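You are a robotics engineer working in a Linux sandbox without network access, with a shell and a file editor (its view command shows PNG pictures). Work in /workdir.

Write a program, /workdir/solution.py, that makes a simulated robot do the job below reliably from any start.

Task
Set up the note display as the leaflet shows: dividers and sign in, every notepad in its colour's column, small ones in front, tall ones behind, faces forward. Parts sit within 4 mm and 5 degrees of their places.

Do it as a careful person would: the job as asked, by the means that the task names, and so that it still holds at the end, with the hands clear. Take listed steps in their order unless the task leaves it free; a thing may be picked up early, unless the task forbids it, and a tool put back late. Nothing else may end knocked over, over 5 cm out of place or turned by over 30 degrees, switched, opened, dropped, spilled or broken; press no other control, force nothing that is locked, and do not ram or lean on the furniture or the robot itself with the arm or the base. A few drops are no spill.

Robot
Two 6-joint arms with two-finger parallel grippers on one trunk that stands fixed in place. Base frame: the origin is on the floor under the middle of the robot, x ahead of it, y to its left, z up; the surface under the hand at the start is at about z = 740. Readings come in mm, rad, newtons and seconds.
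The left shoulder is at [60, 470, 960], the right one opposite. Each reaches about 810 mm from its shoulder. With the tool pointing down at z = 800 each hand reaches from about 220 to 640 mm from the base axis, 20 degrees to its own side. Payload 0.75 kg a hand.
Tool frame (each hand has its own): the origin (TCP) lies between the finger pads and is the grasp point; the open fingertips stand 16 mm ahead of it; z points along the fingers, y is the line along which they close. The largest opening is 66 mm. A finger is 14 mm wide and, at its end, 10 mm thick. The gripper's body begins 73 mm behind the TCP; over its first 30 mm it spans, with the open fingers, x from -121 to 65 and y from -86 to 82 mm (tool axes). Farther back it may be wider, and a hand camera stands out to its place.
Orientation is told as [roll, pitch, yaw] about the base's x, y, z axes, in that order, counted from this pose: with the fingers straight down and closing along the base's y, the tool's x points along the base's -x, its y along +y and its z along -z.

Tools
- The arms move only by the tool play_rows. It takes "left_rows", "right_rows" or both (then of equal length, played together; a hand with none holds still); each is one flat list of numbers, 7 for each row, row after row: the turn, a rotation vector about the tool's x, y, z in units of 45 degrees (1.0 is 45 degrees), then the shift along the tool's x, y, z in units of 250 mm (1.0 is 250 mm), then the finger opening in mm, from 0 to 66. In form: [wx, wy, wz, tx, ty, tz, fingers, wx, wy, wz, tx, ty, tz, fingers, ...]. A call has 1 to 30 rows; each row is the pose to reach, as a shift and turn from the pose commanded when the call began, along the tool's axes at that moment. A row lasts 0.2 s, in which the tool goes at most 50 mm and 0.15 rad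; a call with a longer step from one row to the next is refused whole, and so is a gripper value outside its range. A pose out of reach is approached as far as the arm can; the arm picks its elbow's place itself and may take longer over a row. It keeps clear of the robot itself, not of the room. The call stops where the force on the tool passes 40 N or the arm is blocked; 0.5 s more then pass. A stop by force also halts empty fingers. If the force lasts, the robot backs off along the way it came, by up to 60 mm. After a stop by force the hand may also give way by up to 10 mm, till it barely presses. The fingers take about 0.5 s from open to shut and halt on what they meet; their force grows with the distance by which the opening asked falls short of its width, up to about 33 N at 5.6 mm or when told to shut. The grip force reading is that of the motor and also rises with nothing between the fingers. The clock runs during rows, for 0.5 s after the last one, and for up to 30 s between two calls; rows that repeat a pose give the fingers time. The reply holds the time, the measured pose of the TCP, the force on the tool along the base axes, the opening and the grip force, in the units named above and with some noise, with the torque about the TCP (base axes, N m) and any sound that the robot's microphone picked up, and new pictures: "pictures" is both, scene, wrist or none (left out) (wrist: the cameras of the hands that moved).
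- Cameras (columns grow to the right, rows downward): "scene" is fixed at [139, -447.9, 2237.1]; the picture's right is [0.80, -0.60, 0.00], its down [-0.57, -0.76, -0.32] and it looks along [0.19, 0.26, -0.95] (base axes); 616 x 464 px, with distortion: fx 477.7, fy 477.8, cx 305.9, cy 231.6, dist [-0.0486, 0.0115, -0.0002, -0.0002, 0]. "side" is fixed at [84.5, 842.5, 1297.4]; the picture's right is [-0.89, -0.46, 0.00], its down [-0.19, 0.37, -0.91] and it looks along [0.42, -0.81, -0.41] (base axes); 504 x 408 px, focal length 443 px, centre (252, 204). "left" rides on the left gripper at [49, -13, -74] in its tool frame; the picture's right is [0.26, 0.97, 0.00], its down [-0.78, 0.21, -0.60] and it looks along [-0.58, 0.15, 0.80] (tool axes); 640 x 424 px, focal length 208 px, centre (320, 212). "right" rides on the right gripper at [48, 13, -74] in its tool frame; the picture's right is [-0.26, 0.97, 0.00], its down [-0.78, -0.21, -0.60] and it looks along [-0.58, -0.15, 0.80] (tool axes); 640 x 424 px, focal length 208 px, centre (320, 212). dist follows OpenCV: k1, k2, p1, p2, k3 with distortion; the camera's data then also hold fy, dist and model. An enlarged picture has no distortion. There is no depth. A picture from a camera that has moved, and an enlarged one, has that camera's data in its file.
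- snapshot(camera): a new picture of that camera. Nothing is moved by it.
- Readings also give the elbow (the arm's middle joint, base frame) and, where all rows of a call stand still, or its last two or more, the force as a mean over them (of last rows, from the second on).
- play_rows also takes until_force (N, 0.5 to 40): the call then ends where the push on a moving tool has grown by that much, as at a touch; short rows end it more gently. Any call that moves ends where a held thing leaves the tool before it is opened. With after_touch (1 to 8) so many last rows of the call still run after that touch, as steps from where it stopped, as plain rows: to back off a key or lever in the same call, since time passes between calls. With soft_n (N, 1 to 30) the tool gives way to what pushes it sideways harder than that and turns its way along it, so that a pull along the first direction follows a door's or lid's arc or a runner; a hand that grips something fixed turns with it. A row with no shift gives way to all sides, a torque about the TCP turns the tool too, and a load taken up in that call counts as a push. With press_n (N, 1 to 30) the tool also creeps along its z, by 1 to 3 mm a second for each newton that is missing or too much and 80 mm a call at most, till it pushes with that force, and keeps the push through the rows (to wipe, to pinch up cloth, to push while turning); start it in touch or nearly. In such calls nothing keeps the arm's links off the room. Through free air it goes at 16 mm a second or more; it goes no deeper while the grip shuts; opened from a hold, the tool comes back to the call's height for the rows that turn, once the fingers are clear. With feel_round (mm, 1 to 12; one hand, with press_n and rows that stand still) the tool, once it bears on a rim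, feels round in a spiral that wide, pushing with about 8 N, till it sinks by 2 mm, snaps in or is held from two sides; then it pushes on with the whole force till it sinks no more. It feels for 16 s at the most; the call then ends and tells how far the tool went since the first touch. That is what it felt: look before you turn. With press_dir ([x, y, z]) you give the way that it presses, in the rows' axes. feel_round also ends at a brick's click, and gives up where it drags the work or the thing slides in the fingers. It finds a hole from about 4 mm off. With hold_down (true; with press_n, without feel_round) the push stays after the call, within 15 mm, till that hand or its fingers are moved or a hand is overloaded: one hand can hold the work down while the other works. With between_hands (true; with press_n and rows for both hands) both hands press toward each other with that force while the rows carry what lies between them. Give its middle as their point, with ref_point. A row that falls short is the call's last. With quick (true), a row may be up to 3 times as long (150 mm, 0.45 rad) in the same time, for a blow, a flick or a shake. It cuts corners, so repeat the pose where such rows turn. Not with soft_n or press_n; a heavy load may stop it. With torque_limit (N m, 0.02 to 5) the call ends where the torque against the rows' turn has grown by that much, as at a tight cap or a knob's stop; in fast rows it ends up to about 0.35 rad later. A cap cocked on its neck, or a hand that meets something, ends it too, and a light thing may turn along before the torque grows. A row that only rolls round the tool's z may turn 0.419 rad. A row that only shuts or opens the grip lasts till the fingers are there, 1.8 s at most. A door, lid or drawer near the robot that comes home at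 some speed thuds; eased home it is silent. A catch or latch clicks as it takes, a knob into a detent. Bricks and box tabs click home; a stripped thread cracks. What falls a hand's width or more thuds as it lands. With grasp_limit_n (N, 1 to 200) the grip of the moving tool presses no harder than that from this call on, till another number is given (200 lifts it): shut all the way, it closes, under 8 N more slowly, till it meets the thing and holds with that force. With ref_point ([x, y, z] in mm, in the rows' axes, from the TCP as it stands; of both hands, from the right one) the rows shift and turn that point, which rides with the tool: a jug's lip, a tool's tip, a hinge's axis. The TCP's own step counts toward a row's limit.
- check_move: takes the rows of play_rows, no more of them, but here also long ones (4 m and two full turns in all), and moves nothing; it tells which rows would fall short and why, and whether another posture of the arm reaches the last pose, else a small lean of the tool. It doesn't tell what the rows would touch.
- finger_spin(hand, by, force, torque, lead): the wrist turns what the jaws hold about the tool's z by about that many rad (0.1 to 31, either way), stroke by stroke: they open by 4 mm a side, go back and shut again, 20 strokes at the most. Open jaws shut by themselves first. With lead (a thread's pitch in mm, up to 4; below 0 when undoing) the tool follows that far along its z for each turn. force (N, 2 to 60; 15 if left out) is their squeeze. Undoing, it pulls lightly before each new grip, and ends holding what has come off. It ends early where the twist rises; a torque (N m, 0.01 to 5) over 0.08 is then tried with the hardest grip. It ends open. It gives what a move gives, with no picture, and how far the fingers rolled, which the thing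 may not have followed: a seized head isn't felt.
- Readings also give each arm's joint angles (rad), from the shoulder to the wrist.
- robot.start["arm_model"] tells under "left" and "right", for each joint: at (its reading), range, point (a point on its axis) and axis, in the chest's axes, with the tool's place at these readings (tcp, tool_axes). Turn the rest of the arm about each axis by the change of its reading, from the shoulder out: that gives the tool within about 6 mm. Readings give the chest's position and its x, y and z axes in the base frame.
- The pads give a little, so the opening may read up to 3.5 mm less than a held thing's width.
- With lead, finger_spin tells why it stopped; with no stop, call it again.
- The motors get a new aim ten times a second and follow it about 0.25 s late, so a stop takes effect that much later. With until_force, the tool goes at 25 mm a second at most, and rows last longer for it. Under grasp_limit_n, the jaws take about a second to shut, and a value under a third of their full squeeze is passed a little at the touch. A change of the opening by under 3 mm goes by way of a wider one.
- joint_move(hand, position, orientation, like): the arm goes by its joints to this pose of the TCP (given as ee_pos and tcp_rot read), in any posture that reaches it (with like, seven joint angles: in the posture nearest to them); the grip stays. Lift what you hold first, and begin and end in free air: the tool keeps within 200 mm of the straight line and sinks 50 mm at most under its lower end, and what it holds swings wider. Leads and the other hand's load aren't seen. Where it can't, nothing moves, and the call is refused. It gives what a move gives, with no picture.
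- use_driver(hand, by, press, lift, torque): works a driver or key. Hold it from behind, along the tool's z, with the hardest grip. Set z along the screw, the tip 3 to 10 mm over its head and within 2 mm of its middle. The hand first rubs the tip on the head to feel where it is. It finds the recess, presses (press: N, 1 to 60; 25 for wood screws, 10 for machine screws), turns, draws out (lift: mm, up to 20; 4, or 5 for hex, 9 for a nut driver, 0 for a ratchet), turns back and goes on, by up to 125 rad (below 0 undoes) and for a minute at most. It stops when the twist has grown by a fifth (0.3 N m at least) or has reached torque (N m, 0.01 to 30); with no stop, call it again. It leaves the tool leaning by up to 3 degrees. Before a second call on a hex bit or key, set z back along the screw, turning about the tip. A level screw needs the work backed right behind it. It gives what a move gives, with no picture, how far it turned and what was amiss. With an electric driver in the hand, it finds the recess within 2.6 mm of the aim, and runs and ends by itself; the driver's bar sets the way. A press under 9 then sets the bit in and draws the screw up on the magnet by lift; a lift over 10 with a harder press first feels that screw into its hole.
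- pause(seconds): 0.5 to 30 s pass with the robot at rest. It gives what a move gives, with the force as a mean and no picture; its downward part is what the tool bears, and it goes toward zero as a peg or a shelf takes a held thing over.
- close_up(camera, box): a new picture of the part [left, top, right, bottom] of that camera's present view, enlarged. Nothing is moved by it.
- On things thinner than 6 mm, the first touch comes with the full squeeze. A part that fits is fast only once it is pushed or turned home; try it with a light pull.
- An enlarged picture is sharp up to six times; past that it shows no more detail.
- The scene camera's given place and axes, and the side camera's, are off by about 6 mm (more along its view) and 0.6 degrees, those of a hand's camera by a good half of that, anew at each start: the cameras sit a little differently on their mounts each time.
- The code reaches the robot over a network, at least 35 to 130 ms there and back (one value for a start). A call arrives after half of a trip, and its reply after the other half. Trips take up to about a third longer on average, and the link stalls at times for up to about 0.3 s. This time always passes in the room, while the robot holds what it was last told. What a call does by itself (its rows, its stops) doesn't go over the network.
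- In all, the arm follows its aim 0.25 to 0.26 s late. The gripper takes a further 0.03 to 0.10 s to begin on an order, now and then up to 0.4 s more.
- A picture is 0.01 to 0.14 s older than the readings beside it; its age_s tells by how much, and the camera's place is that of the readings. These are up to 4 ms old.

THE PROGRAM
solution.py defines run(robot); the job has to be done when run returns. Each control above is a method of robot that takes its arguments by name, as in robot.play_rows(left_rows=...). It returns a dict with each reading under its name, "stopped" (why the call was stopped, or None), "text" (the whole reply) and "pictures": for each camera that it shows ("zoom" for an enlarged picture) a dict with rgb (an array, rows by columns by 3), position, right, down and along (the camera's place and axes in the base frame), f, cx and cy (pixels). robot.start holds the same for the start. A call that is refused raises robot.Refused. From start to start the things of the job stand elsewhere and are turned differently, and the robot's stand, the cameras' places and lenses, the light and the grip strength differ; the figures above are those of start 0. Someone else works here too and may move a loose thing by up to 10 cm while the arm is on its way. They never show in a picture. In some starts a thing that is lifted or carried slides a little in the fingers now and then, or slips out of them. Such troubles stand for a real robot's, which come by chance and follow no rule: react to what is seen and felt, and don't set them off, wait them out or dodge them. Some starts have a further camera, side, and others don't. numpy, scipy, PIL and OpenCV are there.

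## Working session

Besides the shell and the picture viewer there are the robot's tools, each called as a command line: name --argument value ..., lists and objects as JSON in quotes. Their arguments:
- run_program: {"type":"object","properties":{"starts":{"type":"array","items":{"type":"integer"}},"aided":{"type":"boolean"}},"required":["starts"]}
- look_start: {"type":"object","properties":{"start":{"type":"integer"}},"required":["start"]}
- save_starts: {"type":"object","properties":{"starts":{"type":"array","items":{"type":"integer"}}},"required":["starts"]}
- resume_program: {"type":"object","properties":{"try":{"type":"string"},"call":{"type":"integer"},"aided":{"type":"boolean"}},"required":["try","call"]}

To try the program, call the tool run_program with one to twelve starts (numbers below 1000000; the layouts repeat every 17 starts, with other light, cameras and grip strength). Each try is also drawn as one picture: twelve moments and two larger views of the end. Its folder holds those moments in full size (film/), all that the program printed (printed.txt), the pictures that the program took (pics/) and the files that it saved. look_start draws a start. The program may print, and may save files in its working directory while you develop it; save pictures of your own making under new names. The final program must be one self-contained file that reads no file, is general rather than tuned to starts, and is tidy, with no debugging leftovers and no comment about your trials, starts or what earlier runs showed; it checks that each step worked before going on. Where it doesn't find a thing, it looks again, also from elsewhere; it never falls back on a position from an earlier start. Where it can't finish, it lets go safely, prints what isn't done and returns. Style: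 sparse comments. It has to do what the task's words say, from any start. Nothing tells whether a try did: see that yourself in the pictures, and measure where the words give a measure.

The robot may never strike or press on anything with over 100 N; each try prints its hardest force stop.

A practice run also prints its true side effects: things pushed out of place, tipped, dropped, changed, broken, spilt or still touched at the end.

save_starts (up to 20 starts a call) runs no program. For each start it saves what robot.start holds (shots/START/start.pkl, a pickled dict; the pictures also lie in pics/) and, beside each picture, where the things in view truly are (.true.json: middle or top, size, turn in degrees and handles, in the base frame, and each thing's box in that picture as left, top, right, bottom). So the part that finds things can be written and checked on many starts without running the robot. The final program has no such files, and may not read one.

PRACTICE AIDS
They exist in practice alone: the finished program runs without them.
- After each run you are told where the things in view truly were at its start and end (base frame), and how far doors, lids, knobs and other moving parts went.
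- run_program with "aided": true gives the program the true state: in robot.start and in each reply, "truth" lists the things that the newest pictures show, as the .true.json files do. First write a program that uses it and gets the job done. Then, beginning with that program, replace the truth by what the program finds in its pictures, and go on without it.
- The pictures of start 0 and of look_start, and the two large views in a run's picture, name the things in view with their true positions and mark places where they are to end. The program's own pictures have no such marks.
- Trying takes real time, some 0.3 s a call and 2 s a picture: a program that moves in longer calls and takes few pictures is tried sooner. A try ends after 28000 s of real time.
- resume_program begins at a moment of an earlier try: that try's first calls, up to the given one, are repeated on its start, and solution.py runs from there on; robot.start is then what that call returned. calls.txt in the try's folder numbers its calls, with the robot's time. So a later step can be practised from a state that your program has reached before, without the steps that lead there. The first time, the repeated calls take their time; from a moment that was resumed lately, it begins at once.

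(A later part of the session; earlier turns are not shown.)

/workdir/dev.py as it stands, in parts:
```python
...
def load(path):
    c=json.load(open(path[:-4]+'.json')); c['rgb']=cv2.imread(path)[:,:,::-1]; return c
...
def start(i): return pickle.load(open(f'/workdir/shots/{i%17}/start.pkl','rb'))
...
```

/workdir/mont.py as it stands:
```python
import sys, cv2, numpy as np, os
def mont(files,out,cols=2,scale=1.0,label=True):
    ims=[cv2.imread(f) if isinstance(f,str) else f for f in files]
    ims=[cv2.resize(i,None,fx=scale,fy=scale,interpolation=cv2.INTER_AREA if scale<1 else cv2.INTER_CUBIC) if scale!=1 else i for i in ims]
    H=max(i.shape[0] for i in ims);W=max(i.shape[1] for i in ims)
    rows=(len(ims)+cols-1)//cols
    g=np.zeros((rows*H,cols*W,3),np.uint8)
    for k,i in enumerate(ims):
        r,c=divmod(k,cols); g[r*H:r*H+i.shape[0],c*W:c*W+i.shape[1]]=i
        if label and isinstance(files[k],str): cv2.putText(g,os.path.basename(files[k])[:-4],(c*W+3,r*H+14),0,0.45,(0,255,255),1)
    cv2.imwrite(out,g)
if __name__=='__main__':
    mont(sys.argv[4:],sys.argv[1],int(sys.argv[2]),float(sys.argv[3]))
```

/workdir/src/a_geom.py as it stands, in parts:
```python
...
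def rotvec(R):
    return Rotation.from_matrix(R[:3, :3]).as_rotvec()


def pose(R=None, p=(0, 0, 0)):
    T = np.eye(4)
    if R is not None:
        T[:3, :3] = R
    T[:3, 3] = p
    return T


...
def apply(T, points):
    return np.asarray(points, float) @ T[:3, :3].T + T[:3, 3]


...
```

View /workdir/v/a.png

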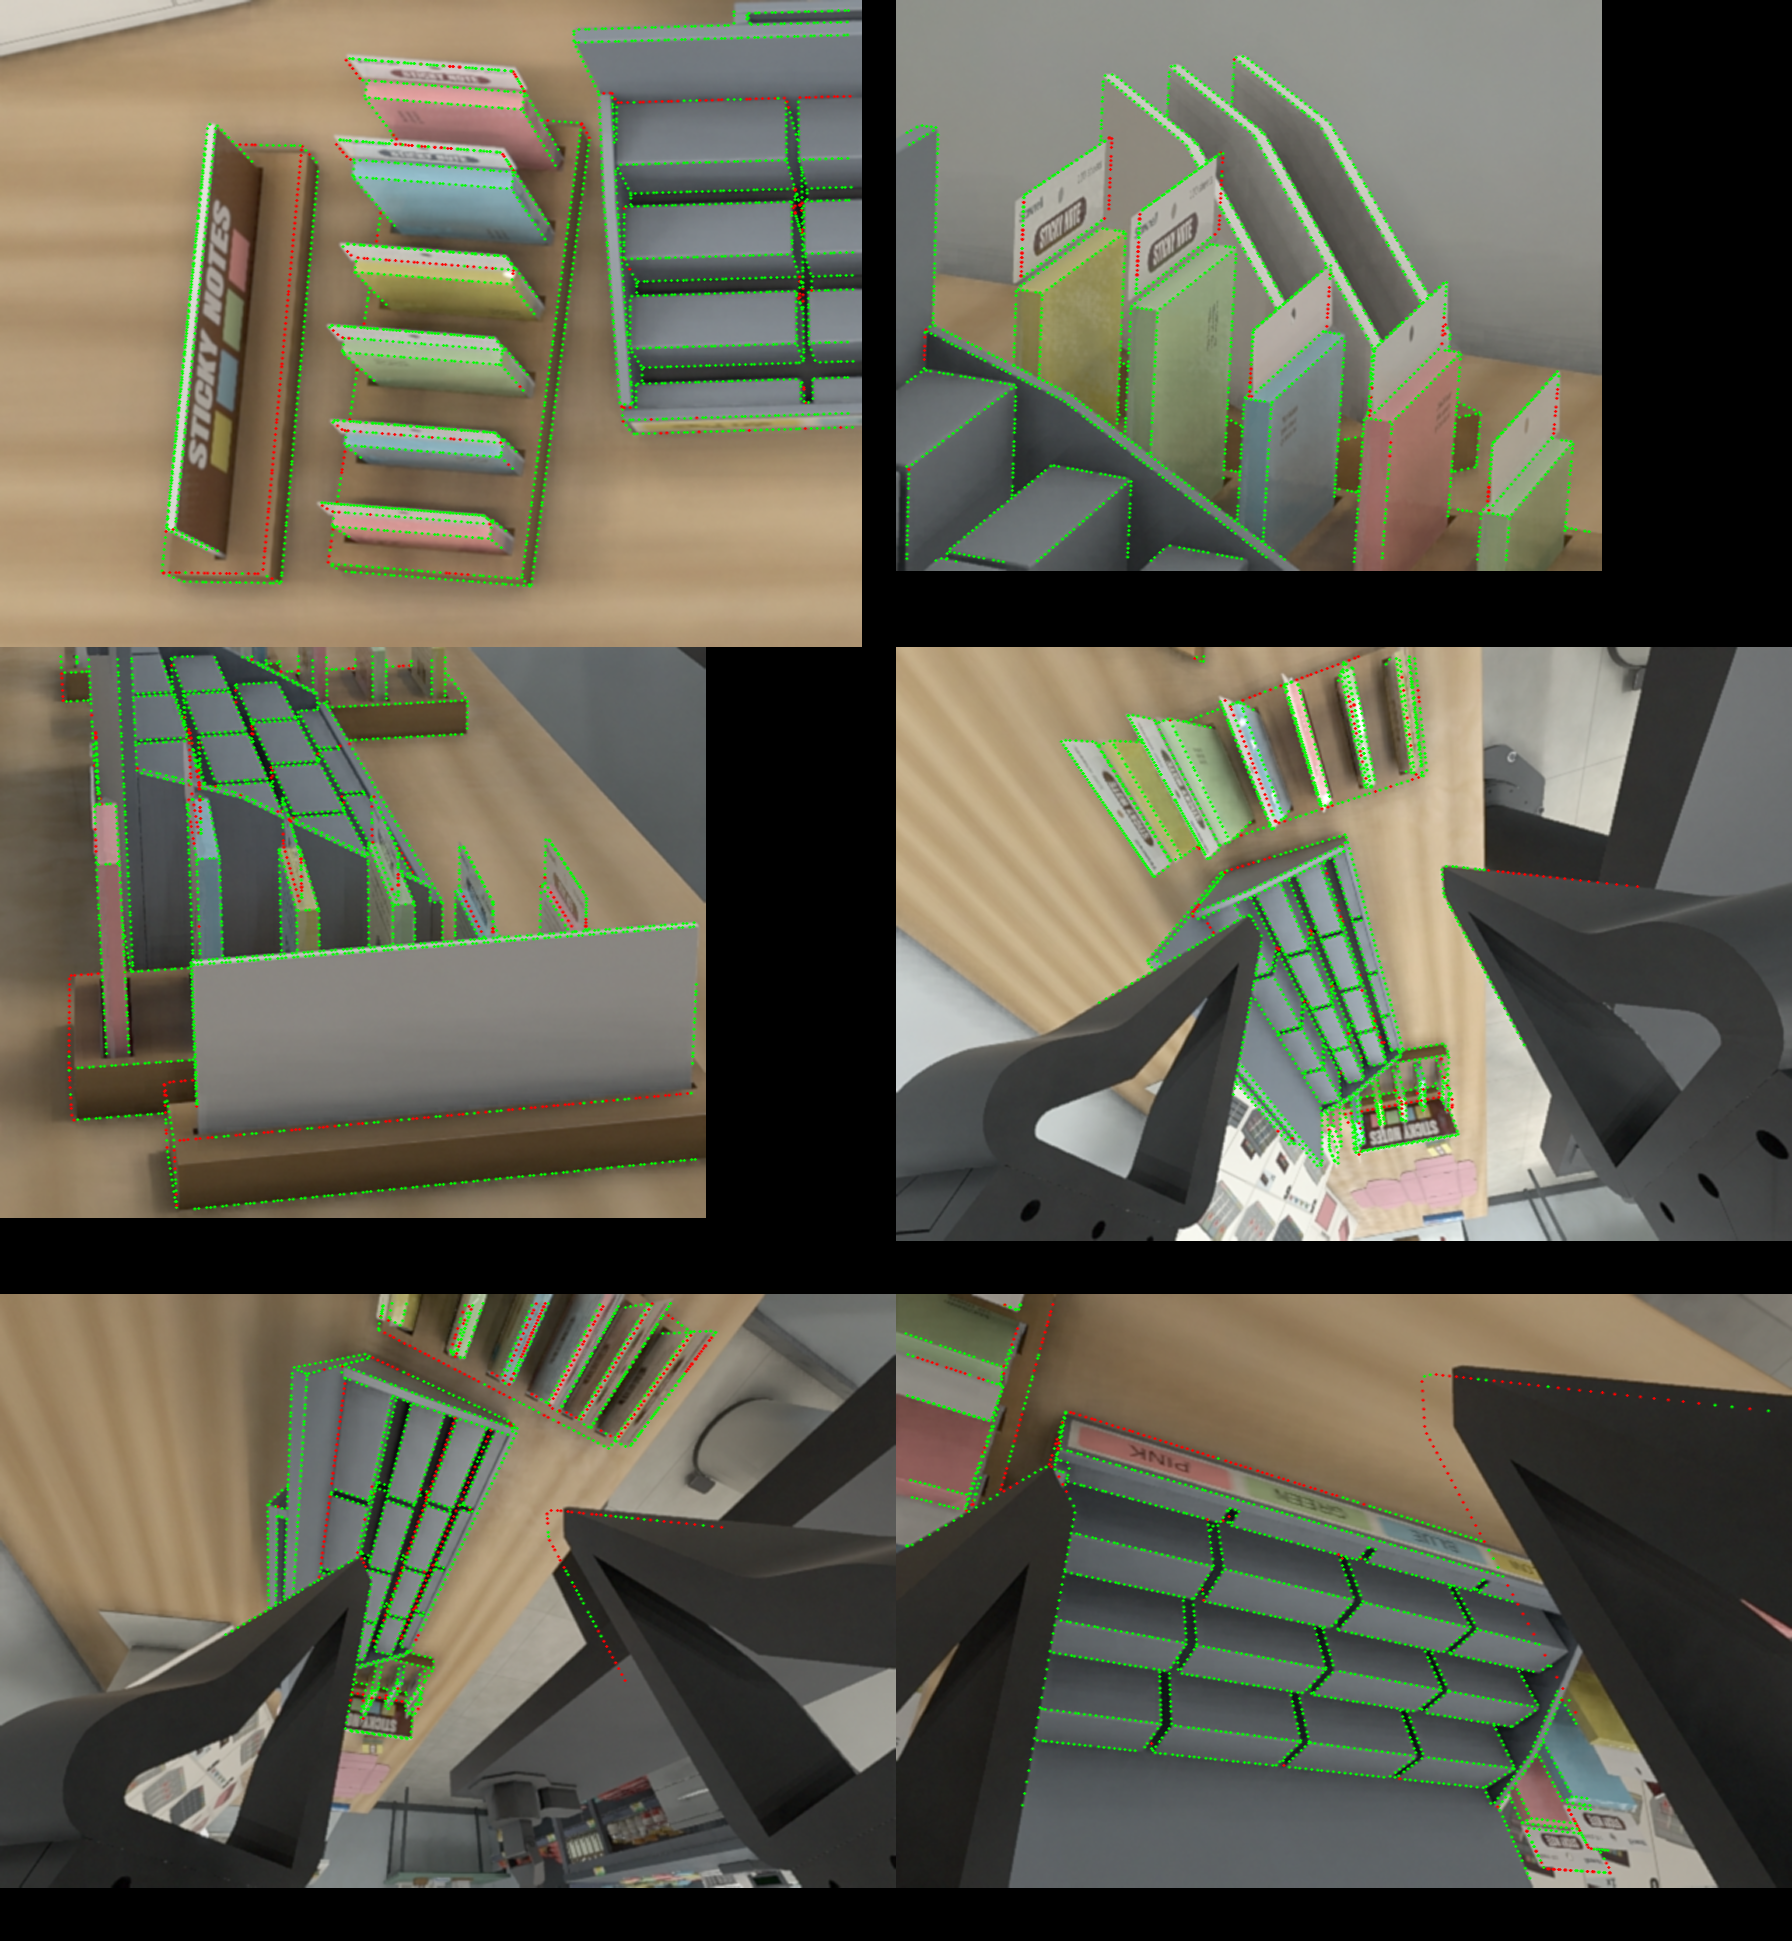

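run_program --starts '[3,4,14]'

```text
start 3: the program ran to its end; ended at 239 s after 171 calls; force stops 0; side effects: none; picture: runs/006_start3/film.png
truly, at the start (base frame, mm): small bagged notepad middle [396.0, 186.0, 784.0], turned -96.0 degrees; small bagged notepad middle [436.0, 181.0, 784.0], turned -96.0 degrees; square bagged notepad middle [475.0, 177.0, 796.0], turned -96.0 degrees; square bagged notepad middle [515.0, 172.0, 796.0], turned -96.0 degrees; tall bagged notepad middle [555.0, 168.0, 812.0], turned -96.0 degrees; tall bagged notepad middle [595.0, 163.0, 812.0], turned -96.0 degrees; small bagged notepad middle [379.0, -353.0, 784.0], turned -90.0 degrees; small bagged notepad middle [419.0, -353.0, 784.0], turned -90.0 degrees; square bagged notepad middle [459.0, -353.0, 796.0], turned -90.0 degrees; square bagged notepad middle [499.0, -352.0, 796.0], turned -90.0 degrees; tall bagged notepad middle [539.0, -352.0, 812.0], turned -90.0 degrees; tall bagged notepad middle [579.0, -352.0, 812.0], turned -90.0 degrees; display divider middle [581.0, -489.0, 805.0], turned -125.0 degrees; display divider middle [564.0, -514.0, 805.0], turned -125.0 degrees; display divider middle [546.0, -538.0, 805.0], turned -125.0 degrees; header sign middle [490.0, 284.0, 788.0], turned -3.0 degrees
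truly, at the end (base frame, mm): small bagged notepad middle [396.0, 186.0, 784.0], turned -96.0 degrees; small bagged notepad middle [436.0, 181.0, 784.0], turned -96.0 degrees; square bagged notepad middle [475.0, 177.0, 796.0], turned -96.0 degrees; square bagged notepad middle [515.0, 172.0, 796.0], turned -96.0 degrees; tall bagged notepad middle [555.0, 168.0, 812.0], turned -96.0 degrees; tall bagged notepad middle [595.0, 163.0, 812.0], turned -96.0 degrees; small bagged notepad middle [379.0, -353.0, 784.0], turned -90.0 degrees; small bagged notepad middle [419.0, -353.0, 784.0], turned -90.0 degrees; square bagged notepad middle [459.0, -353.0, 796.0], turned -90.0 degrees; square bagged notepad middle [499.0, -352.0, 796.0], turned -90.0 degrees; tall bagged notepad middle [539.0, -352.0, 812.0], turned -90.0 degrees; tall bagged notepad middle [579.0, -352.0, 812.0], turned -90.0 degrees; display divider middle [581.0, -489.0, 805.0], turned -125.0 degrees; display divider middle [564.0, -514.0, 805.0], turned -125.0 degrees; display divider middle [546.0, -538.0, 805.0], turned -125.0 degrees; header sign middle [490.0, 284.0, 788.0], turned -3.0 degrees
/workdir/runs/006_start3 2 MemTotal:        4082944 kB

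start 4: the program ran to its end; ended at 234 s after 171 calls; force stops 0; side effects: none; picture: runs/006_start4/film.png
truly, at the start (base frame, mm): small bagged notepad middle [313.0, 175.0, 784.0], turned -91.0 degrees; small bagged notepad middle [353.0, 174.0, 784.0], turned -91.0 degrees; square bagged notepad middle [393.0, 173.0, 796.0], turned -91.0 degrees; square bagged notepad middle [433.0, 172.0, 796.0], turned -91.0 degrees; tall bagged notepad middle [473.0, 171.0, 812.0], turned -91.0 degrees; tall bagged notepad middle [513.0, 170.0, 812.0], turned -91.0 degrees; small bagged notepad middle [314.0, -357.0, 784.0], turned -84.0 degrees; small bagged notepad middle [354.0, -353.0, 784.0], turned -84.0 degrees; square bagged notepad middle [394.0, -349.0, 796.0], turned -84.0 degrees; square bagged notepad middle [434.0, -345.0, 796.0], turned -84.0 degrees; tall bagged notepad middle [474.0, -341.0, 812.0], turned -84.0 degrees; tall bagged notepad middle [513.0, -336.0, 812.0], turned -84.0 degrees; display divider middle [469.0, -482.0, 805.0], turned -63.0 degrees; display divider middle [483.0, -509.0, 805.0], turned -63.0 degrees; display divider middle [497.0, -535.0, 805.0], turned -63.0 degrees; header sign middle [373.0, 290.0, 788.0], turned 2.0 degrees
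truly, at the end (base frame, mm): small bagged notepad middle [313.0, 175.0, 784.0], turned -91.0 degrees; small bagged notepad middle [353.0, 174.0, 784.0], turned -91.0 degrees; square bagged notepad middle [393.0, 173.0, 796.0], turned -91.0 degrees; square bagged notepad middle [433.0, 172.0, 796.0], turned -91.0 degrees; tall bagged notepad middle [473.0, 171.0, 812.0], turned -91.0 degrees; tall bagged notepad middle [513.0, 170.0, 812.0], turned -91.0 degrees; small bagged notepad middle [314.0, -357.0, 784.0], turned -84.0 degrees; small bagged notepad middle [354.0, -353.0, 784.0], turned -84.0 degrees; square bagged notepad middle [394.0, -349.0, 796.0], turned -84.0 degrees; square bagged notepad middle [434.0, -345.0, 796.0], turned -84.0 degrees; tall bagged notepad middle [474.0, -341.0, 812.0], turned -84.0 degrees; tall bagged notepad middle [513.0, -336.0, 812.0], turned -84.0 degrees; display divider middle [469.0, -482.0, 805.0], turned -63.0 degrees; display divider middle [483.0, -509.0, 805.0], turned -63.0 degrees; display divider middle [497.0, -535.0, 805.0], turned -63.0 degrees; header sign middle [373.0, 290.0, 788.0], turned 2.0 degrees
/workdir/runs/006_start4 2 MemTotal:        4082944 kB

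start 14: the program ran to its end; ended at 232 s after 171 calls; force stops 0; side effects: none; picture: runs/006_start14/film.png
truly, at the start (base frame, mm): small bagged notepad middle [412.0, 181.0, 784.0], turned -92.0 degrees; small bagged notepad middle [452.0, 180.0, 784.0], turned -92.0 degrees; square bagged notepad middle [492.0, 178.0, 796.0], turned -92.0 degrees; square bagged notepad middle [532.0, 176.0, 796.0], turned -92.0 degrees; tall bagged notepad middle [572.0, 174.0, 812.0], turned -92.0 degrees; tall bagged notepad middle [612.0, 173.0, 812.0], turned -92.0 degrees; small bagged notepad middle [368.0, -335.0, 784.0], turned -91.0 degrees; small bagged notepad middle [408.0, -335.0, 784.0], turned -91.0 degrees; square bagged notepad middle [448.0, -336.0, 796.0], turned -91.0 degrees; square bagged notepad middle [488.0, -337.0, 796.0], turned -91.0 degrees; tall bagged notepad middle [528.0, -337.0, 812.0], turned -91.0 degrees; tall bagged notepad middle [568.0, -338.0, 812.0], turned -91.0 degrees; display divider middle [535.0, -432.0, 805.0], turned -91.0 degrees; display divider middle [534.0, -462.0, 805.0], turned -91.0 degrees; display divider middle [533.0, -492.0, 805.0], turned -91.0 degrees; header sign middle [487.0, 278.0, 788.0], turned -1.0 degrees
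truly, at the end (base frame, mm): small bagged notepad middle [412.0, 181.0, 784.0], turned -92.0 degrees; small bagged notepad middle [452.0, 180.0, 784.0], turned -92.0 degrees; square bagged notepad middle [492.0, 178.0, 796.0], turned -92.0 degrees; square bagged notepad middle [532.0, 176.0, 796.0], turned -92.0 degrees; tall bagged notepad middle [572.0, 174.0, 812.0], turned -92.0 degrees; tall bagged notepad middle [612.0, 173.0, 812.0], turned -92.0 degrees; small bagged notepad middle [368.0, -335.0, 784.0], turned -91.0 degrees; small bagged notepad middle [408.0, -335.0, 784.0], turned -91.0 degrees; square bagged notepad middle [448.0, -336.0, 796.0], turned -91.0 degrees; square bagged notepad middle [488.0, -337.0, 796.0], turned -91.0 degrees; tall bagged notepad middle [528.0, -337.0, 812.0], turned -91.0 degrees; tall bagged notepad middle [568.0, -338.0, 812.0], turned -91.0 degrees; display divider middle [535.0, -432.0, 805.0], turned -91.0 degrees; display divider middle [534.0, -462.0, 805.0], turned -91.0 degrees; display divider middle [533.0, -492.0, 805.0], turned -91.0 degrees; header sign middle [487.0, 278.0, 788.0], turned -1.0 degrees
/workdir/runs/006_start14 2 MemTotal:        4082944 kB
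```

```bash
cd /workdir; ls runs; cat runs/006_start3/printed.txt; tail -3 runs/006_start3/calls.txt
```

```text
002_start3
003_start3
004_start14
004_start3
004_start4
005_start6
006_start14
006_start3
006_start4
/workdir/runs/006_start3 2 MemTotal:        4082944 kB

169 233.6 s pause
170 236.8 s play_rows
171 238.9 s joint_move
```

```bash
cd /workdir; cat > src/d_kin.py <<'E'

# ---------------------------------------------------------------- the arms' joints

DOWN = np.diag([-1., 1., -1.])
JOINTS = [0, 1, 3, 4, 5, 6]


def tool_pose(reading, hand):
    return pose(Rotation.from_euler('xyz', reading[hand + '_tcp_rot']).as_matrix() @ DOWN, reading[hand + '_ee_pos'])


def nearest_turn(M):
    u, _, v = np.linalg.svd(M)
    return u @ v


class Joints:
    def __init__(self, start, hand):
        model = start['arm_model'][hand]
        self.at, self.range, self.axis, point = (np.array(model[k], float)[JOINTS] for k in ('at', 'range', 'axis', 'point'))
        chest = pose(nearest_turn(np.array(start['chest axes']).T), start['chest position'])
        self.point = apply(chest, point)
        self.axis = self.axis @ chest[:3, :3].T / norm(self.axis, axis=1, keepdims=True)
        self.tool = chest @ pose(nearest_turn(np.array(model['tool_axes']).T), model['tcp'])
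        self.shoulder = self.point[1]
        self.wrist = apply(inv(self.tool), self.point[4])

    def forward(self, q):
        """The tool's pose, and its turn and shift (base axes) for each joint."""
        R, p, axes, points = np.eye(3), np.zeros(3), [], []
        for angle, axis, point in zip(q - self.at, self.axis, self.point):
            axes.append(R @ axis)
            points.append(R @ point + p)
            R = R @ rot(axis * angle)
            p = points[-1] - R @ point
        T, axes = pose(R, p) @ self.tool, np.array(axes)
        return T, np.c_[axes, np.cross(axes, T[:3, 3] - points)].T

    def solve(self, T, q):
        for _ in range(40):
            now, J = self.forward(q)
            miss = gap(now, T)
            if norm(miss * WEIGHTS) < .003:
                break
            J = J * WEIGHTS[:, None]
            step = np.linalg.solve(J.T @ J + 4 * np.eye(6), J.T @ (miss * WEIGHTS))
            q = q + step / max(1, np.abs(step).max() / .3)
        return q

    def stretch(self, T):
        return norm(apply(T, self.wrist) - self.shoulder)


WEIGHTS = np.array([200, 200, 200, 1, 1, 1.])


def gap(A, B):
    """The turn and shift from one pose to another, in base axes."""
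    return np.r_[rotvec(B[:3, :3] @ A[:3, :3].T), B[:3, 3] - A[:3, 3]]


def moved(T, by):
    return pose(rot(by[:3]) @ T[:3, :3], T[:3, 3] + by[3:])

E
echo "exec(open('/workdir/src/d_kin.py').read()); np.set_printoptions(suppress=True,linewidth=200)" >> dev.py
cat > /tmp/t3.py <<'E'
exec(open('/workdir/dev.py').read())
st=3; s=start(st); L=pickle.load(open(f'runs/006_start{st}/log.pkl','rb'))
h='right'; K=Joints(s,h); prev=None
for e in L:
    if e['name']!='play_rows' or h+'_rows' not in e['args']: continue
    r=e['rep']; q=np.array(r[h+'_joint angles'])[JOINTS]; Tm=tool_pose(r,h); Tc=pose(e['cmd'][h][1],e['cmd'][h][0])
    qm=K.solve(Tm,q); qc=K.solve(Tc,qm)
    if prev is not None:
        print(e['n'],e['tag'],'dcmd',np.round((qc-prev[0])*1e3).astype(int),'dq',np.round((qm-prev[1])*1e3,1),'q-cmd',np.round((qm-qc)*1e3,1), np.round(gap(Tc,Tm)[3:],1) if e['tag']!='far' else np.round(gap(K.forward(q)[0],Tm)[3:],1))
    prev=qc,qm
E
python3 /tmp/t3.py | sed 's/  */ /g' | head -68
```

```text
6 far dcmd [-546 -499 827 313 -537 -605] dq [-543.3 -465. 800.8 306.4 -517.7 -596.3] q-cmd [ 2.9 43.2 -8. -6.4 12.1 8.2] [-0.2 0.2 0.1]
7 far dcmd [ 9 40 -213 -181 681 -764] dq [ 3.3 3. -196.6 -175.9 671.6 -766.6] q-cmd [-2.7 6.4 8.4 -1. 2.6 5.8] [-0.4 0.1 0.1]
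8 far dcmd [-180 -144 313 125 -142 -305] dq [-171.7 -106.6 294.4 118. -138.3 -302.2] q-cmd [ 5.5 43.4 -10.3 -7.7 6.6 8.6] [ 0.2 -0.3 -0.3]
9 far dcmd [ 989 470 -716 -684 79 2810] dq [ 981.3 429.9 -678.3 -672.3 57.2 2802.3] q-cmd [ -2. 2.8 27.8 3.9 -15. 1. ] [-0.3 -0.3 -0.7]
10 far dcmd [ -685 63 -221 789 179 -2358] dq [ -681.2 58. -212. 781.3 176.4 -2360.8] q-cmd [ 1.9 -2. 36.7 -3.7 -17.3 -2.1] [-0. 0.1 -0.5]
11 far dcmd [ 283 -537 831 -167 -268 200] dq [ 275. -502. 797.5 -157.4 -246. 193.7] q-cmd [-6.1 33.5 3.2 5.5 4.8 -8.1] [ 0.1 -0.4 -0.3]
12 far dcmd [-327 153 -32 115 -595 463] dq [-318.7 125.9 -25.4 110.3 -586.1 468.9] q-cmd [ 2.4 6.9 9.4 1.2 14.1 -2.5] [ 0.3 -0.4 0.6]
13 far dcmd [ 553 75 -298 -309 610 612] dq [ 548.9 72.1 -286.4 -309.6 589.4 613. ] q-cmd [-1.3 3.5 21.3 0.9 -6.5 -1.2] [ 0.4 -0.2 0. ]
14 far dcmd [-134 -309 462 53 -161 -244] dq [-124.8 -275.1 435.9 45.7 -145.5 -230.9] q-cmd [ 7.7 37.1 -4.8 -6. 8.8 12.3] [ 0.1 -0.6 -0.1]
15 far dcmd [ -73 21 -11 -34 -168 128] dq [ -78.9 -1.6 1.9 -25.2 -171.8 111.8] q-cmd [ 1.7 14.7 8.1 2.3 4.9 -4.2] [ 0.4 -0.1 0.5]
16 far dcmd [-422 257 -277 233 -90 -478] dq [-421. 250.1 -267.4 228.1 -97.6 -472.5] q-cmd [ 2.9 8.3 17.6 -2.7 -2.5 1.1] [-0.4 -0.2 -0.2]
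17 far dcmd [ 589 179 -274 -313 494 1245] dq [ 586.3 180.9 -280.2 -311.8 492.1 1242.9] q-cmd [ 0.4 10.5 11.8 -1.7 -4.7 -1.5] [ 0.2 -0.3 -0.2]
18 far dcmd [-529 -346 407 91 26 -417] dq [-523.1 -324. 406. 91.1 15. -408.6] q-cmd [ 5.8 32.9 10.9 -1.4 -15.5 7. ] [-0.2 -0.4 -0. ]
19 far dcmd [ 2 -61 221 303 -238 -1728] dq [ -2.9 -77.5 211. 300.8 -220.7 -1729.6] q-cmd [ 1. 16.2 0.9 -3.2 1.7 5. ] [-0.3 -0.1 -0.6]
20 far dcmd [ 150 219 -270 -30 -461 888] dq [ 148.8 208. -256.9 -27.5 -454.7 882.4] q-cmd [-0.2 5. 13.8 -0.3 8.3 -0.6] [ 0.3 -1. 0.2]
21 base dcmd [ -52 169 -183 330 385 -853] dq [ -49.7 170.2 -183.4 325.7 375.2 -848.9] q-cmd [ 1.7 5.9 13.3 -4.3 -1.9 3.2] [-2.7 -1.1 -8.1]
22 small dcmd [-1 3 -5 0 2 1] dq [ 0.4 3.7 -5.8 -0.5 2.1 0.8] q-cmd [ 3. 6.3 12.9 -4.4 -2. 3.4] [-3. -0.5 -8.2]
23 small dcmd [-1 3 -5 0 2 1] dq [-0.8 4.8 -7.3 -0.2 3.7 -0.9] q-cmd [ 3.1 7.8 11.1 -4.2 -0.7 1.9] [-2.9 -0.3 -8.4]
24 small dcmd [-1 3 -6 0 2 1] dq [ 0.5 3.4 -5. -0.8 0.1 1.5] q-cmd [ 4.4 7.9 11.5 -4.5 -2.9 2.9] [-3. 0.3 -8.6]
25 small dcmd [ -2 7 -11 -1 5 1] dq [ -1.4 7.2 -10.7 -0.7 3.7 0.9] q-cmd [ 4.8 8.5 11.9 -4.4 -3.8 2.6] [-3. 0.5 -9. ]
26 small dcmd [ -3 10 -17 -1 7 2] dq [ -3.1 8.9 -16. -1. 8.6 1.5] q-cmd [ 4.3 7.3 12.8 -4.1 -2.4 2.2] [-3.3 0.2 -8.7]
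27 small dcmd [ 1 -3 6 0 -2 -1] dq [-0.3 0.9 -1.9 -0.2 1. 0.4] q-cmd [ 3.2 11.6 5.2 -4.8 1. 3.2] [-2. 0.2 -8.6]
28 small dcmd [ 2 -7 11 1 -5 -1] dq [-0.1 0.5 -0.1 0.1 -0.2 -0.3] q-cmd [ 1.3 18.7 -6.1 -5.5 5.5 4.2] [ 0.1 0.2 -8.8]
29 small dcmd [ 2 -7 11 1 -5 -1] dq [ 0.1 -0.6 10.1 -0.3 -2.1 1.2] q-cmd [-0.3 24.8 -7.2 -6.6 8.1 6.6] [ 0.4 -0.7 -11.9]
30 small dcmd [ 3 -10 16 1 -7 -2] dq [ 1.6 -1.2 21.2 -0.6 -10. 0.7] q-cmd [-1.4 33.4 -2.4 -8.5 5. 9. ] [ 0.4 -1.8 -18.2]
31 small dcmd [ 3 -10 16 1 -7 -2] dq [ 2.7 2.4 11.9 0.6 -4.1 -0.9] q-cmd [-1.4 45.5 -6.7 -9.1 7.8 9.8] [ 0.7 -1.6 -23.3]
32 small dcmd [ 5 -16 26 2 -11 -2] dq [ 2.9 -15.2 27.2 1. -9.5 -4.8] q-cmd [ -3.1 46.3 -5.9 -10.1 9.5 7.4] [ 0.8 -2.6 -23.9]
33 small dcmd [ -7 26 -43 -3 18 4] dq [ -1.4 -1.3 -23.7 0.9 5.4 -0.1] q-cmd [ 2.8 19.2 13. -5.9 -3.1 3.2] [ -2.7 -0.8 -15.3]
34 small dcmd [ 2 2 -3 -1 0 2] dq [-0. -0.7 -1.9 -1. 1.4 0.1] q-cmd [ 1. 16.9 13.7 -6.3 -1.6 1. ] [ -2.5 -1.8 -14.4]
35 small dcmd [ 2 2 -3 -1 0 2] dq [-0.3 0.3 -1.1 0.9 0.5 1.4] q-cmd [-1.2 15.6 15.3 -4.8 -1. 0.1] [ -2.3 -2.7 -14.1]
36 small dcmd [ 2 2 -3 -1 0 2] dq [ 0.2 0.6 -2.3 -0.6 0.8 2.1] q-cmd [-2.8 14.6 15.7 -4.9 -0.1 -0. ] [ -2. -3.5 -13.7]
37 small dcmd [ 4 3 -5 -1 0 5] dq [ 4.1 -1.3 -8. -0.7 -1.8 7.5] q-cmd [-2.4 10. 13.1 -4.3 -1.7 2.8] [ -1.3 -2.9 -10.3]
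38 small dcmd [ 5 5 -8 -2 0 7] dq [ 5.1 1.1 -6.6 -2.5 1. 6.4] q-cmd [-2.7 6.1 14.8 -5. -0.5 2.3] [-1.7 -3.4 -8.9]
39 small dcmd [-2 -2 3 1 0 -2] dq [-0.7 0.8 -0.9 2.5 1. -3.3] q-cmd [-1.6 8.5 11.2 -3.1 0.5 1.4] [-1.6 -2.3 -8.8]
40 small dcmd [-4 -3 6 1 0 -5] dq [ 0.5 0.7 -1.9 -2.5 1.3 2.1] q-cmd [ 2.5 12.5 3.7 -6.8 1.6 8.1] [-1.5 -0.3 -8.8]
41 small dcmd [-4 -3 5 1 0 -5] dq [-2.9 -0. 3.8 1.7 -0.4 -6.7] q-cmd [ 3.2 15.8 2. -6.3 1. 6. ] [-1.3 0.3 -9.9]
42 small dcmd [-5 -5 8 2 0 -7] dq [-6. -0.1 1.6 0.4 -0.8 -5.8] q-cmd [ 2.7 20.5 -4.5 -7.7 -0.2 7.1] [ 0.5 0.6 -10.3]
43 small dcmd [-6 -5 8 2 0 -7] dq [-4.5 0.6 9.2 0.5 0.8 -9.7] q-cmd [ 3.7 25.8 -3.2 -8.9 0.1 4.3] [ -0.1 0.7 -13.7]
44 small dcmd [ -9 -8 13 3 1 -11] dq [-8.6 0.2 9.7 3.3 3. -9.3] q-cmd [ 4.4 33.7 -6.4 -8.3 2.2 6.3] [ -0.1 1.3 -16.8]
45 small dcmd [ 15 12 -21 -4 -1 18] dq [ 7.3 -0.7 -2.1 0.5 -2.3 8.9] q-cmd [-3. 20.5 12.3 -3.4 1.3 -3. ] [ -1.6 -3.1 -15.6]
46 small dcmd [ 0 -1 -2 -1 2 2] dq [ 0.7 -0.5 -0.5 -0.6 -0.5 1.4] q-cmd [-2.3 20.7 13.9 -3.3 -1.6 -3.4] [ -1.6 -2.8 -16.2]
47 small dcmd [ 0 -1 -2 -1 2 2] dq [ 0.4 0.8 -2.4 -0.3 1.5 2.1] q-cmd [-1.9 22.3 13.7 -2.8 -2.5 -3.2] [ -1.5 -2.5 -16.9]
48 small dcmd [ 0 -1 -2 -1 2 2] dq [-0.1 -1.4 0.4 1.2 -2.1 0.8] q-cmd [-2. 21.6 16.3 -0.9 -7. -4.2] [ -1.2 -2.3 -17.1]
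49 small dcmd [ 0 -1 -4 -1 5 4] dq [ 0.9 1.6 -6.9 -2.8 6.6 7.1] q-cmd [-1.1 24.7 13.8 -2.3 -5.3 -0.7] [ -1.2 -1.9 -18.1]
50 small dcmd [ 0 -2 -7 -2 7 5] dq [-0.3 -1.4 -4.5 -0.9 7.1 1.5] q-cmd [-1.4 25.3 16.1 -1. -5.5 -4.6] [ -1.5 -2. -19.1]
51 small dcmd [ 0 1 2 1 -2 -2] dq [ 0.4 -0.8 -0. -0.8 -1.4 1.1] q-cmd [-1. 23.8 13.8 -2.5 -4.5 -1.7] [ -1.3 -1.9 -17.7]
52 small dcmd [ 0 1 4 1 -5 -4] dq [ 0.5 0.3 -1.2 -0.3 0.4 1. ] q-cmd [-0.5 22.8 8.1 -4.3 0.8 2.9] [ -1.3 -1.6 -15.5]
53 small dcmd [ 0 1 4 1 -5 -4] dq [-0.2 2.4 -3.7 1. -1.5 -2.5] q-cmd [-0.7 23.8 -0. -4.7 4.1 4. ] [ -0.2 -1.1 -13.4]
54 small dcmd [ 0 2 7 2 -7 -5] dq [ 0. -1.5 3.6 0.7 -8.2 -5.5] q-cmd [-0.7 20. -2.9 -6.2 3.2 3.9] [ 0.6 -1. -10.5]
55 small dcmd [ 0 2 6 2 -7 -5] dq [ 0.6 -0.6 7.5 0.8 -8.8 -5. ] q-cmd [-0.1 17.1 -1.8 -7.6 1.5 4.3] [ 0.5 -1. -9.4]
56 small dcmd [ 0 4 10 4 -12 -9] dq [ -0.4 -0.1 15. 5.8 -13.4 -12. ] q-cmd [-0.4 12.9 2.8 -5.6 -0.1 1.3] [-0.2 -1.3 -8.5]
57 small dcmd [ 0 -6 -17 -6 19 14] dq [-0.4 1.7 -9. -1.3 15.5 9.8] q-cmd [-0.9 21. 10.5 -0.9 -3.6 -3.4] [ -1.1 -1.4 -14.9]
58 rot dcmd [-2 -1 4 7 -3 -5] dq [ 0.1 -0.6 -0.1 -0.5 -0.5 0.6] q-cmd [ 0.8 21.3 6.9 -7.8 -1.4 2.6] [ -1. -1.4 -14.6]
59 rot dcmd [-2 -1 4 7 -3 -5] dq [-0.3 -1.1 0.5 8.7 -0.4 -3.8] q-cmd [ 2.1 21.1 3.8 -5.7 0.8 4.2] [ -1.3 -0.3 -13.3]
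60 rot dcmd [-2 -1 5 9 -3 -7] dq [ -1.7 2.2 -0.2 11.3 -2.9 -14.8] q-cmd [ 2.4 24.5 -1.1 -3.2 1.3 -3.4] [ -0.6 0.7 -13.2]
61 rot dcmd [ -5 -3 12 22 -8 -18] dq [ -5.2 -2.5 15.3 17.6 -8.3 -17.1] q-cmd [ 2.4 24.7 2.6 -7.6 1.2 -2.2] [ -1.2 -0.3 -15. ]
62 rot dcmd [ 3 1 -6 -11 4 9] dq [-1.4 0.9 -0.7 -4.5 2.5 12.1] q-cmd [-1.6 24.3 7.7 -1.1 -0.4 0.7] [ -0.9 -1.6 -15.8]
63 rot dcmd [ 3 1 -6 -11 4 9] dq [ 2.5 0.9 -2.8 -10.8 0.5 10.3] q-cmd [-1.7 23.8 10.8 -1. -4.1 2. ] [ -0.8 -1.8 -16.5]
64 rot dcmd [ 5 3 -12 -22 9 18] dq [ 3.7 0.4 -11.1 -18.8 13.1 8.8] q-cmd [-3.3 21.3 11.5 1.9 0.3 -7.2] [ -1.4 -2.3 -15.2]
65 rot dcmd [ 11 7 -24 -43 19 35] dq [ 10.8 -1.2 -24.2 -45.1 15.9 37.6] q-cmd [-3. 13.5 11.5 -0.5 -2.5 -4.5] [ -0.8 -2.4 -11.2]
66 rot dcmd [-11 -7 24 43 -19 -35] dq [ -3.4 -0.3 12.3 33.3 -14.5 -25.4] q-cmd [ 4.2 19.8 -0.4 -9.9 1.8 5.1] [ -1.1 0.4 -11.6]
67 rot dcmd [-1 3 -5 1 6 3] dq [-2.4 0.4 0.6 4.6 5.9 -0.3] q-cmd [ 2.6 17.4 4.9 -6.2 1.6 1.8] [ -1.8 -0.3 -11.7]
68 rot dcmd [-1 3 -5 1 6 3] dq [-0.1 0.2 -0.7 -0.1 0.5 0.2] q-cmd [ 3.3 14.8 8.8 -7.2 -4.1 -0.9] [ -1.7 -0.3 -11.6]
69 rot dcmd [-1 4 -6 1 8 4] dq [-3.6 0.2 -0.5 4.2 6.6 -0.4] q-cmd [ 0.7 11.2 14.6 -4.3 -5.6 -5.3] [ -1.9 -1.5 -11.3]
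70 rot dcmd [ -3 10 -16 3 20 10] dq [ -0.5 1.9 -12.4 0.9 19.1 9.7] q-cmd [ 2.7 3.6 17.9 -6.5 -6.7 -5.7] [-2.9 -1.2 -8.5]
71 rot dcmd [ 1 -5 8 -2 -10 -5] dq [-0.1 1.3 -1.5 -0. 0.2 0.1] q-cmd [ 1.4 9.7 8.5 -5. 3.6 -0.6] [-2.6 -1.1 -8.7]
72 rot dcmd [ 1 -5 8 -2 -10 -5] dq [ -0.3 2. -0.4 1.5 -12.4 -1. ] q-cmd [-0.2 16.4 0.3 -1.9 1.3 3.4] [-0.1 -0.4 -9.2]
73 rot dcmd [ 3 -9 16 -3 -20 -10] dq [ 0.4 -0.2 15.2 -5.2 -18.9 -9.2] q-cmd [-2.3 25.6 -0.1 -4.2 2.8 4.1] [ 0.5 -1.7 -14.3]
```

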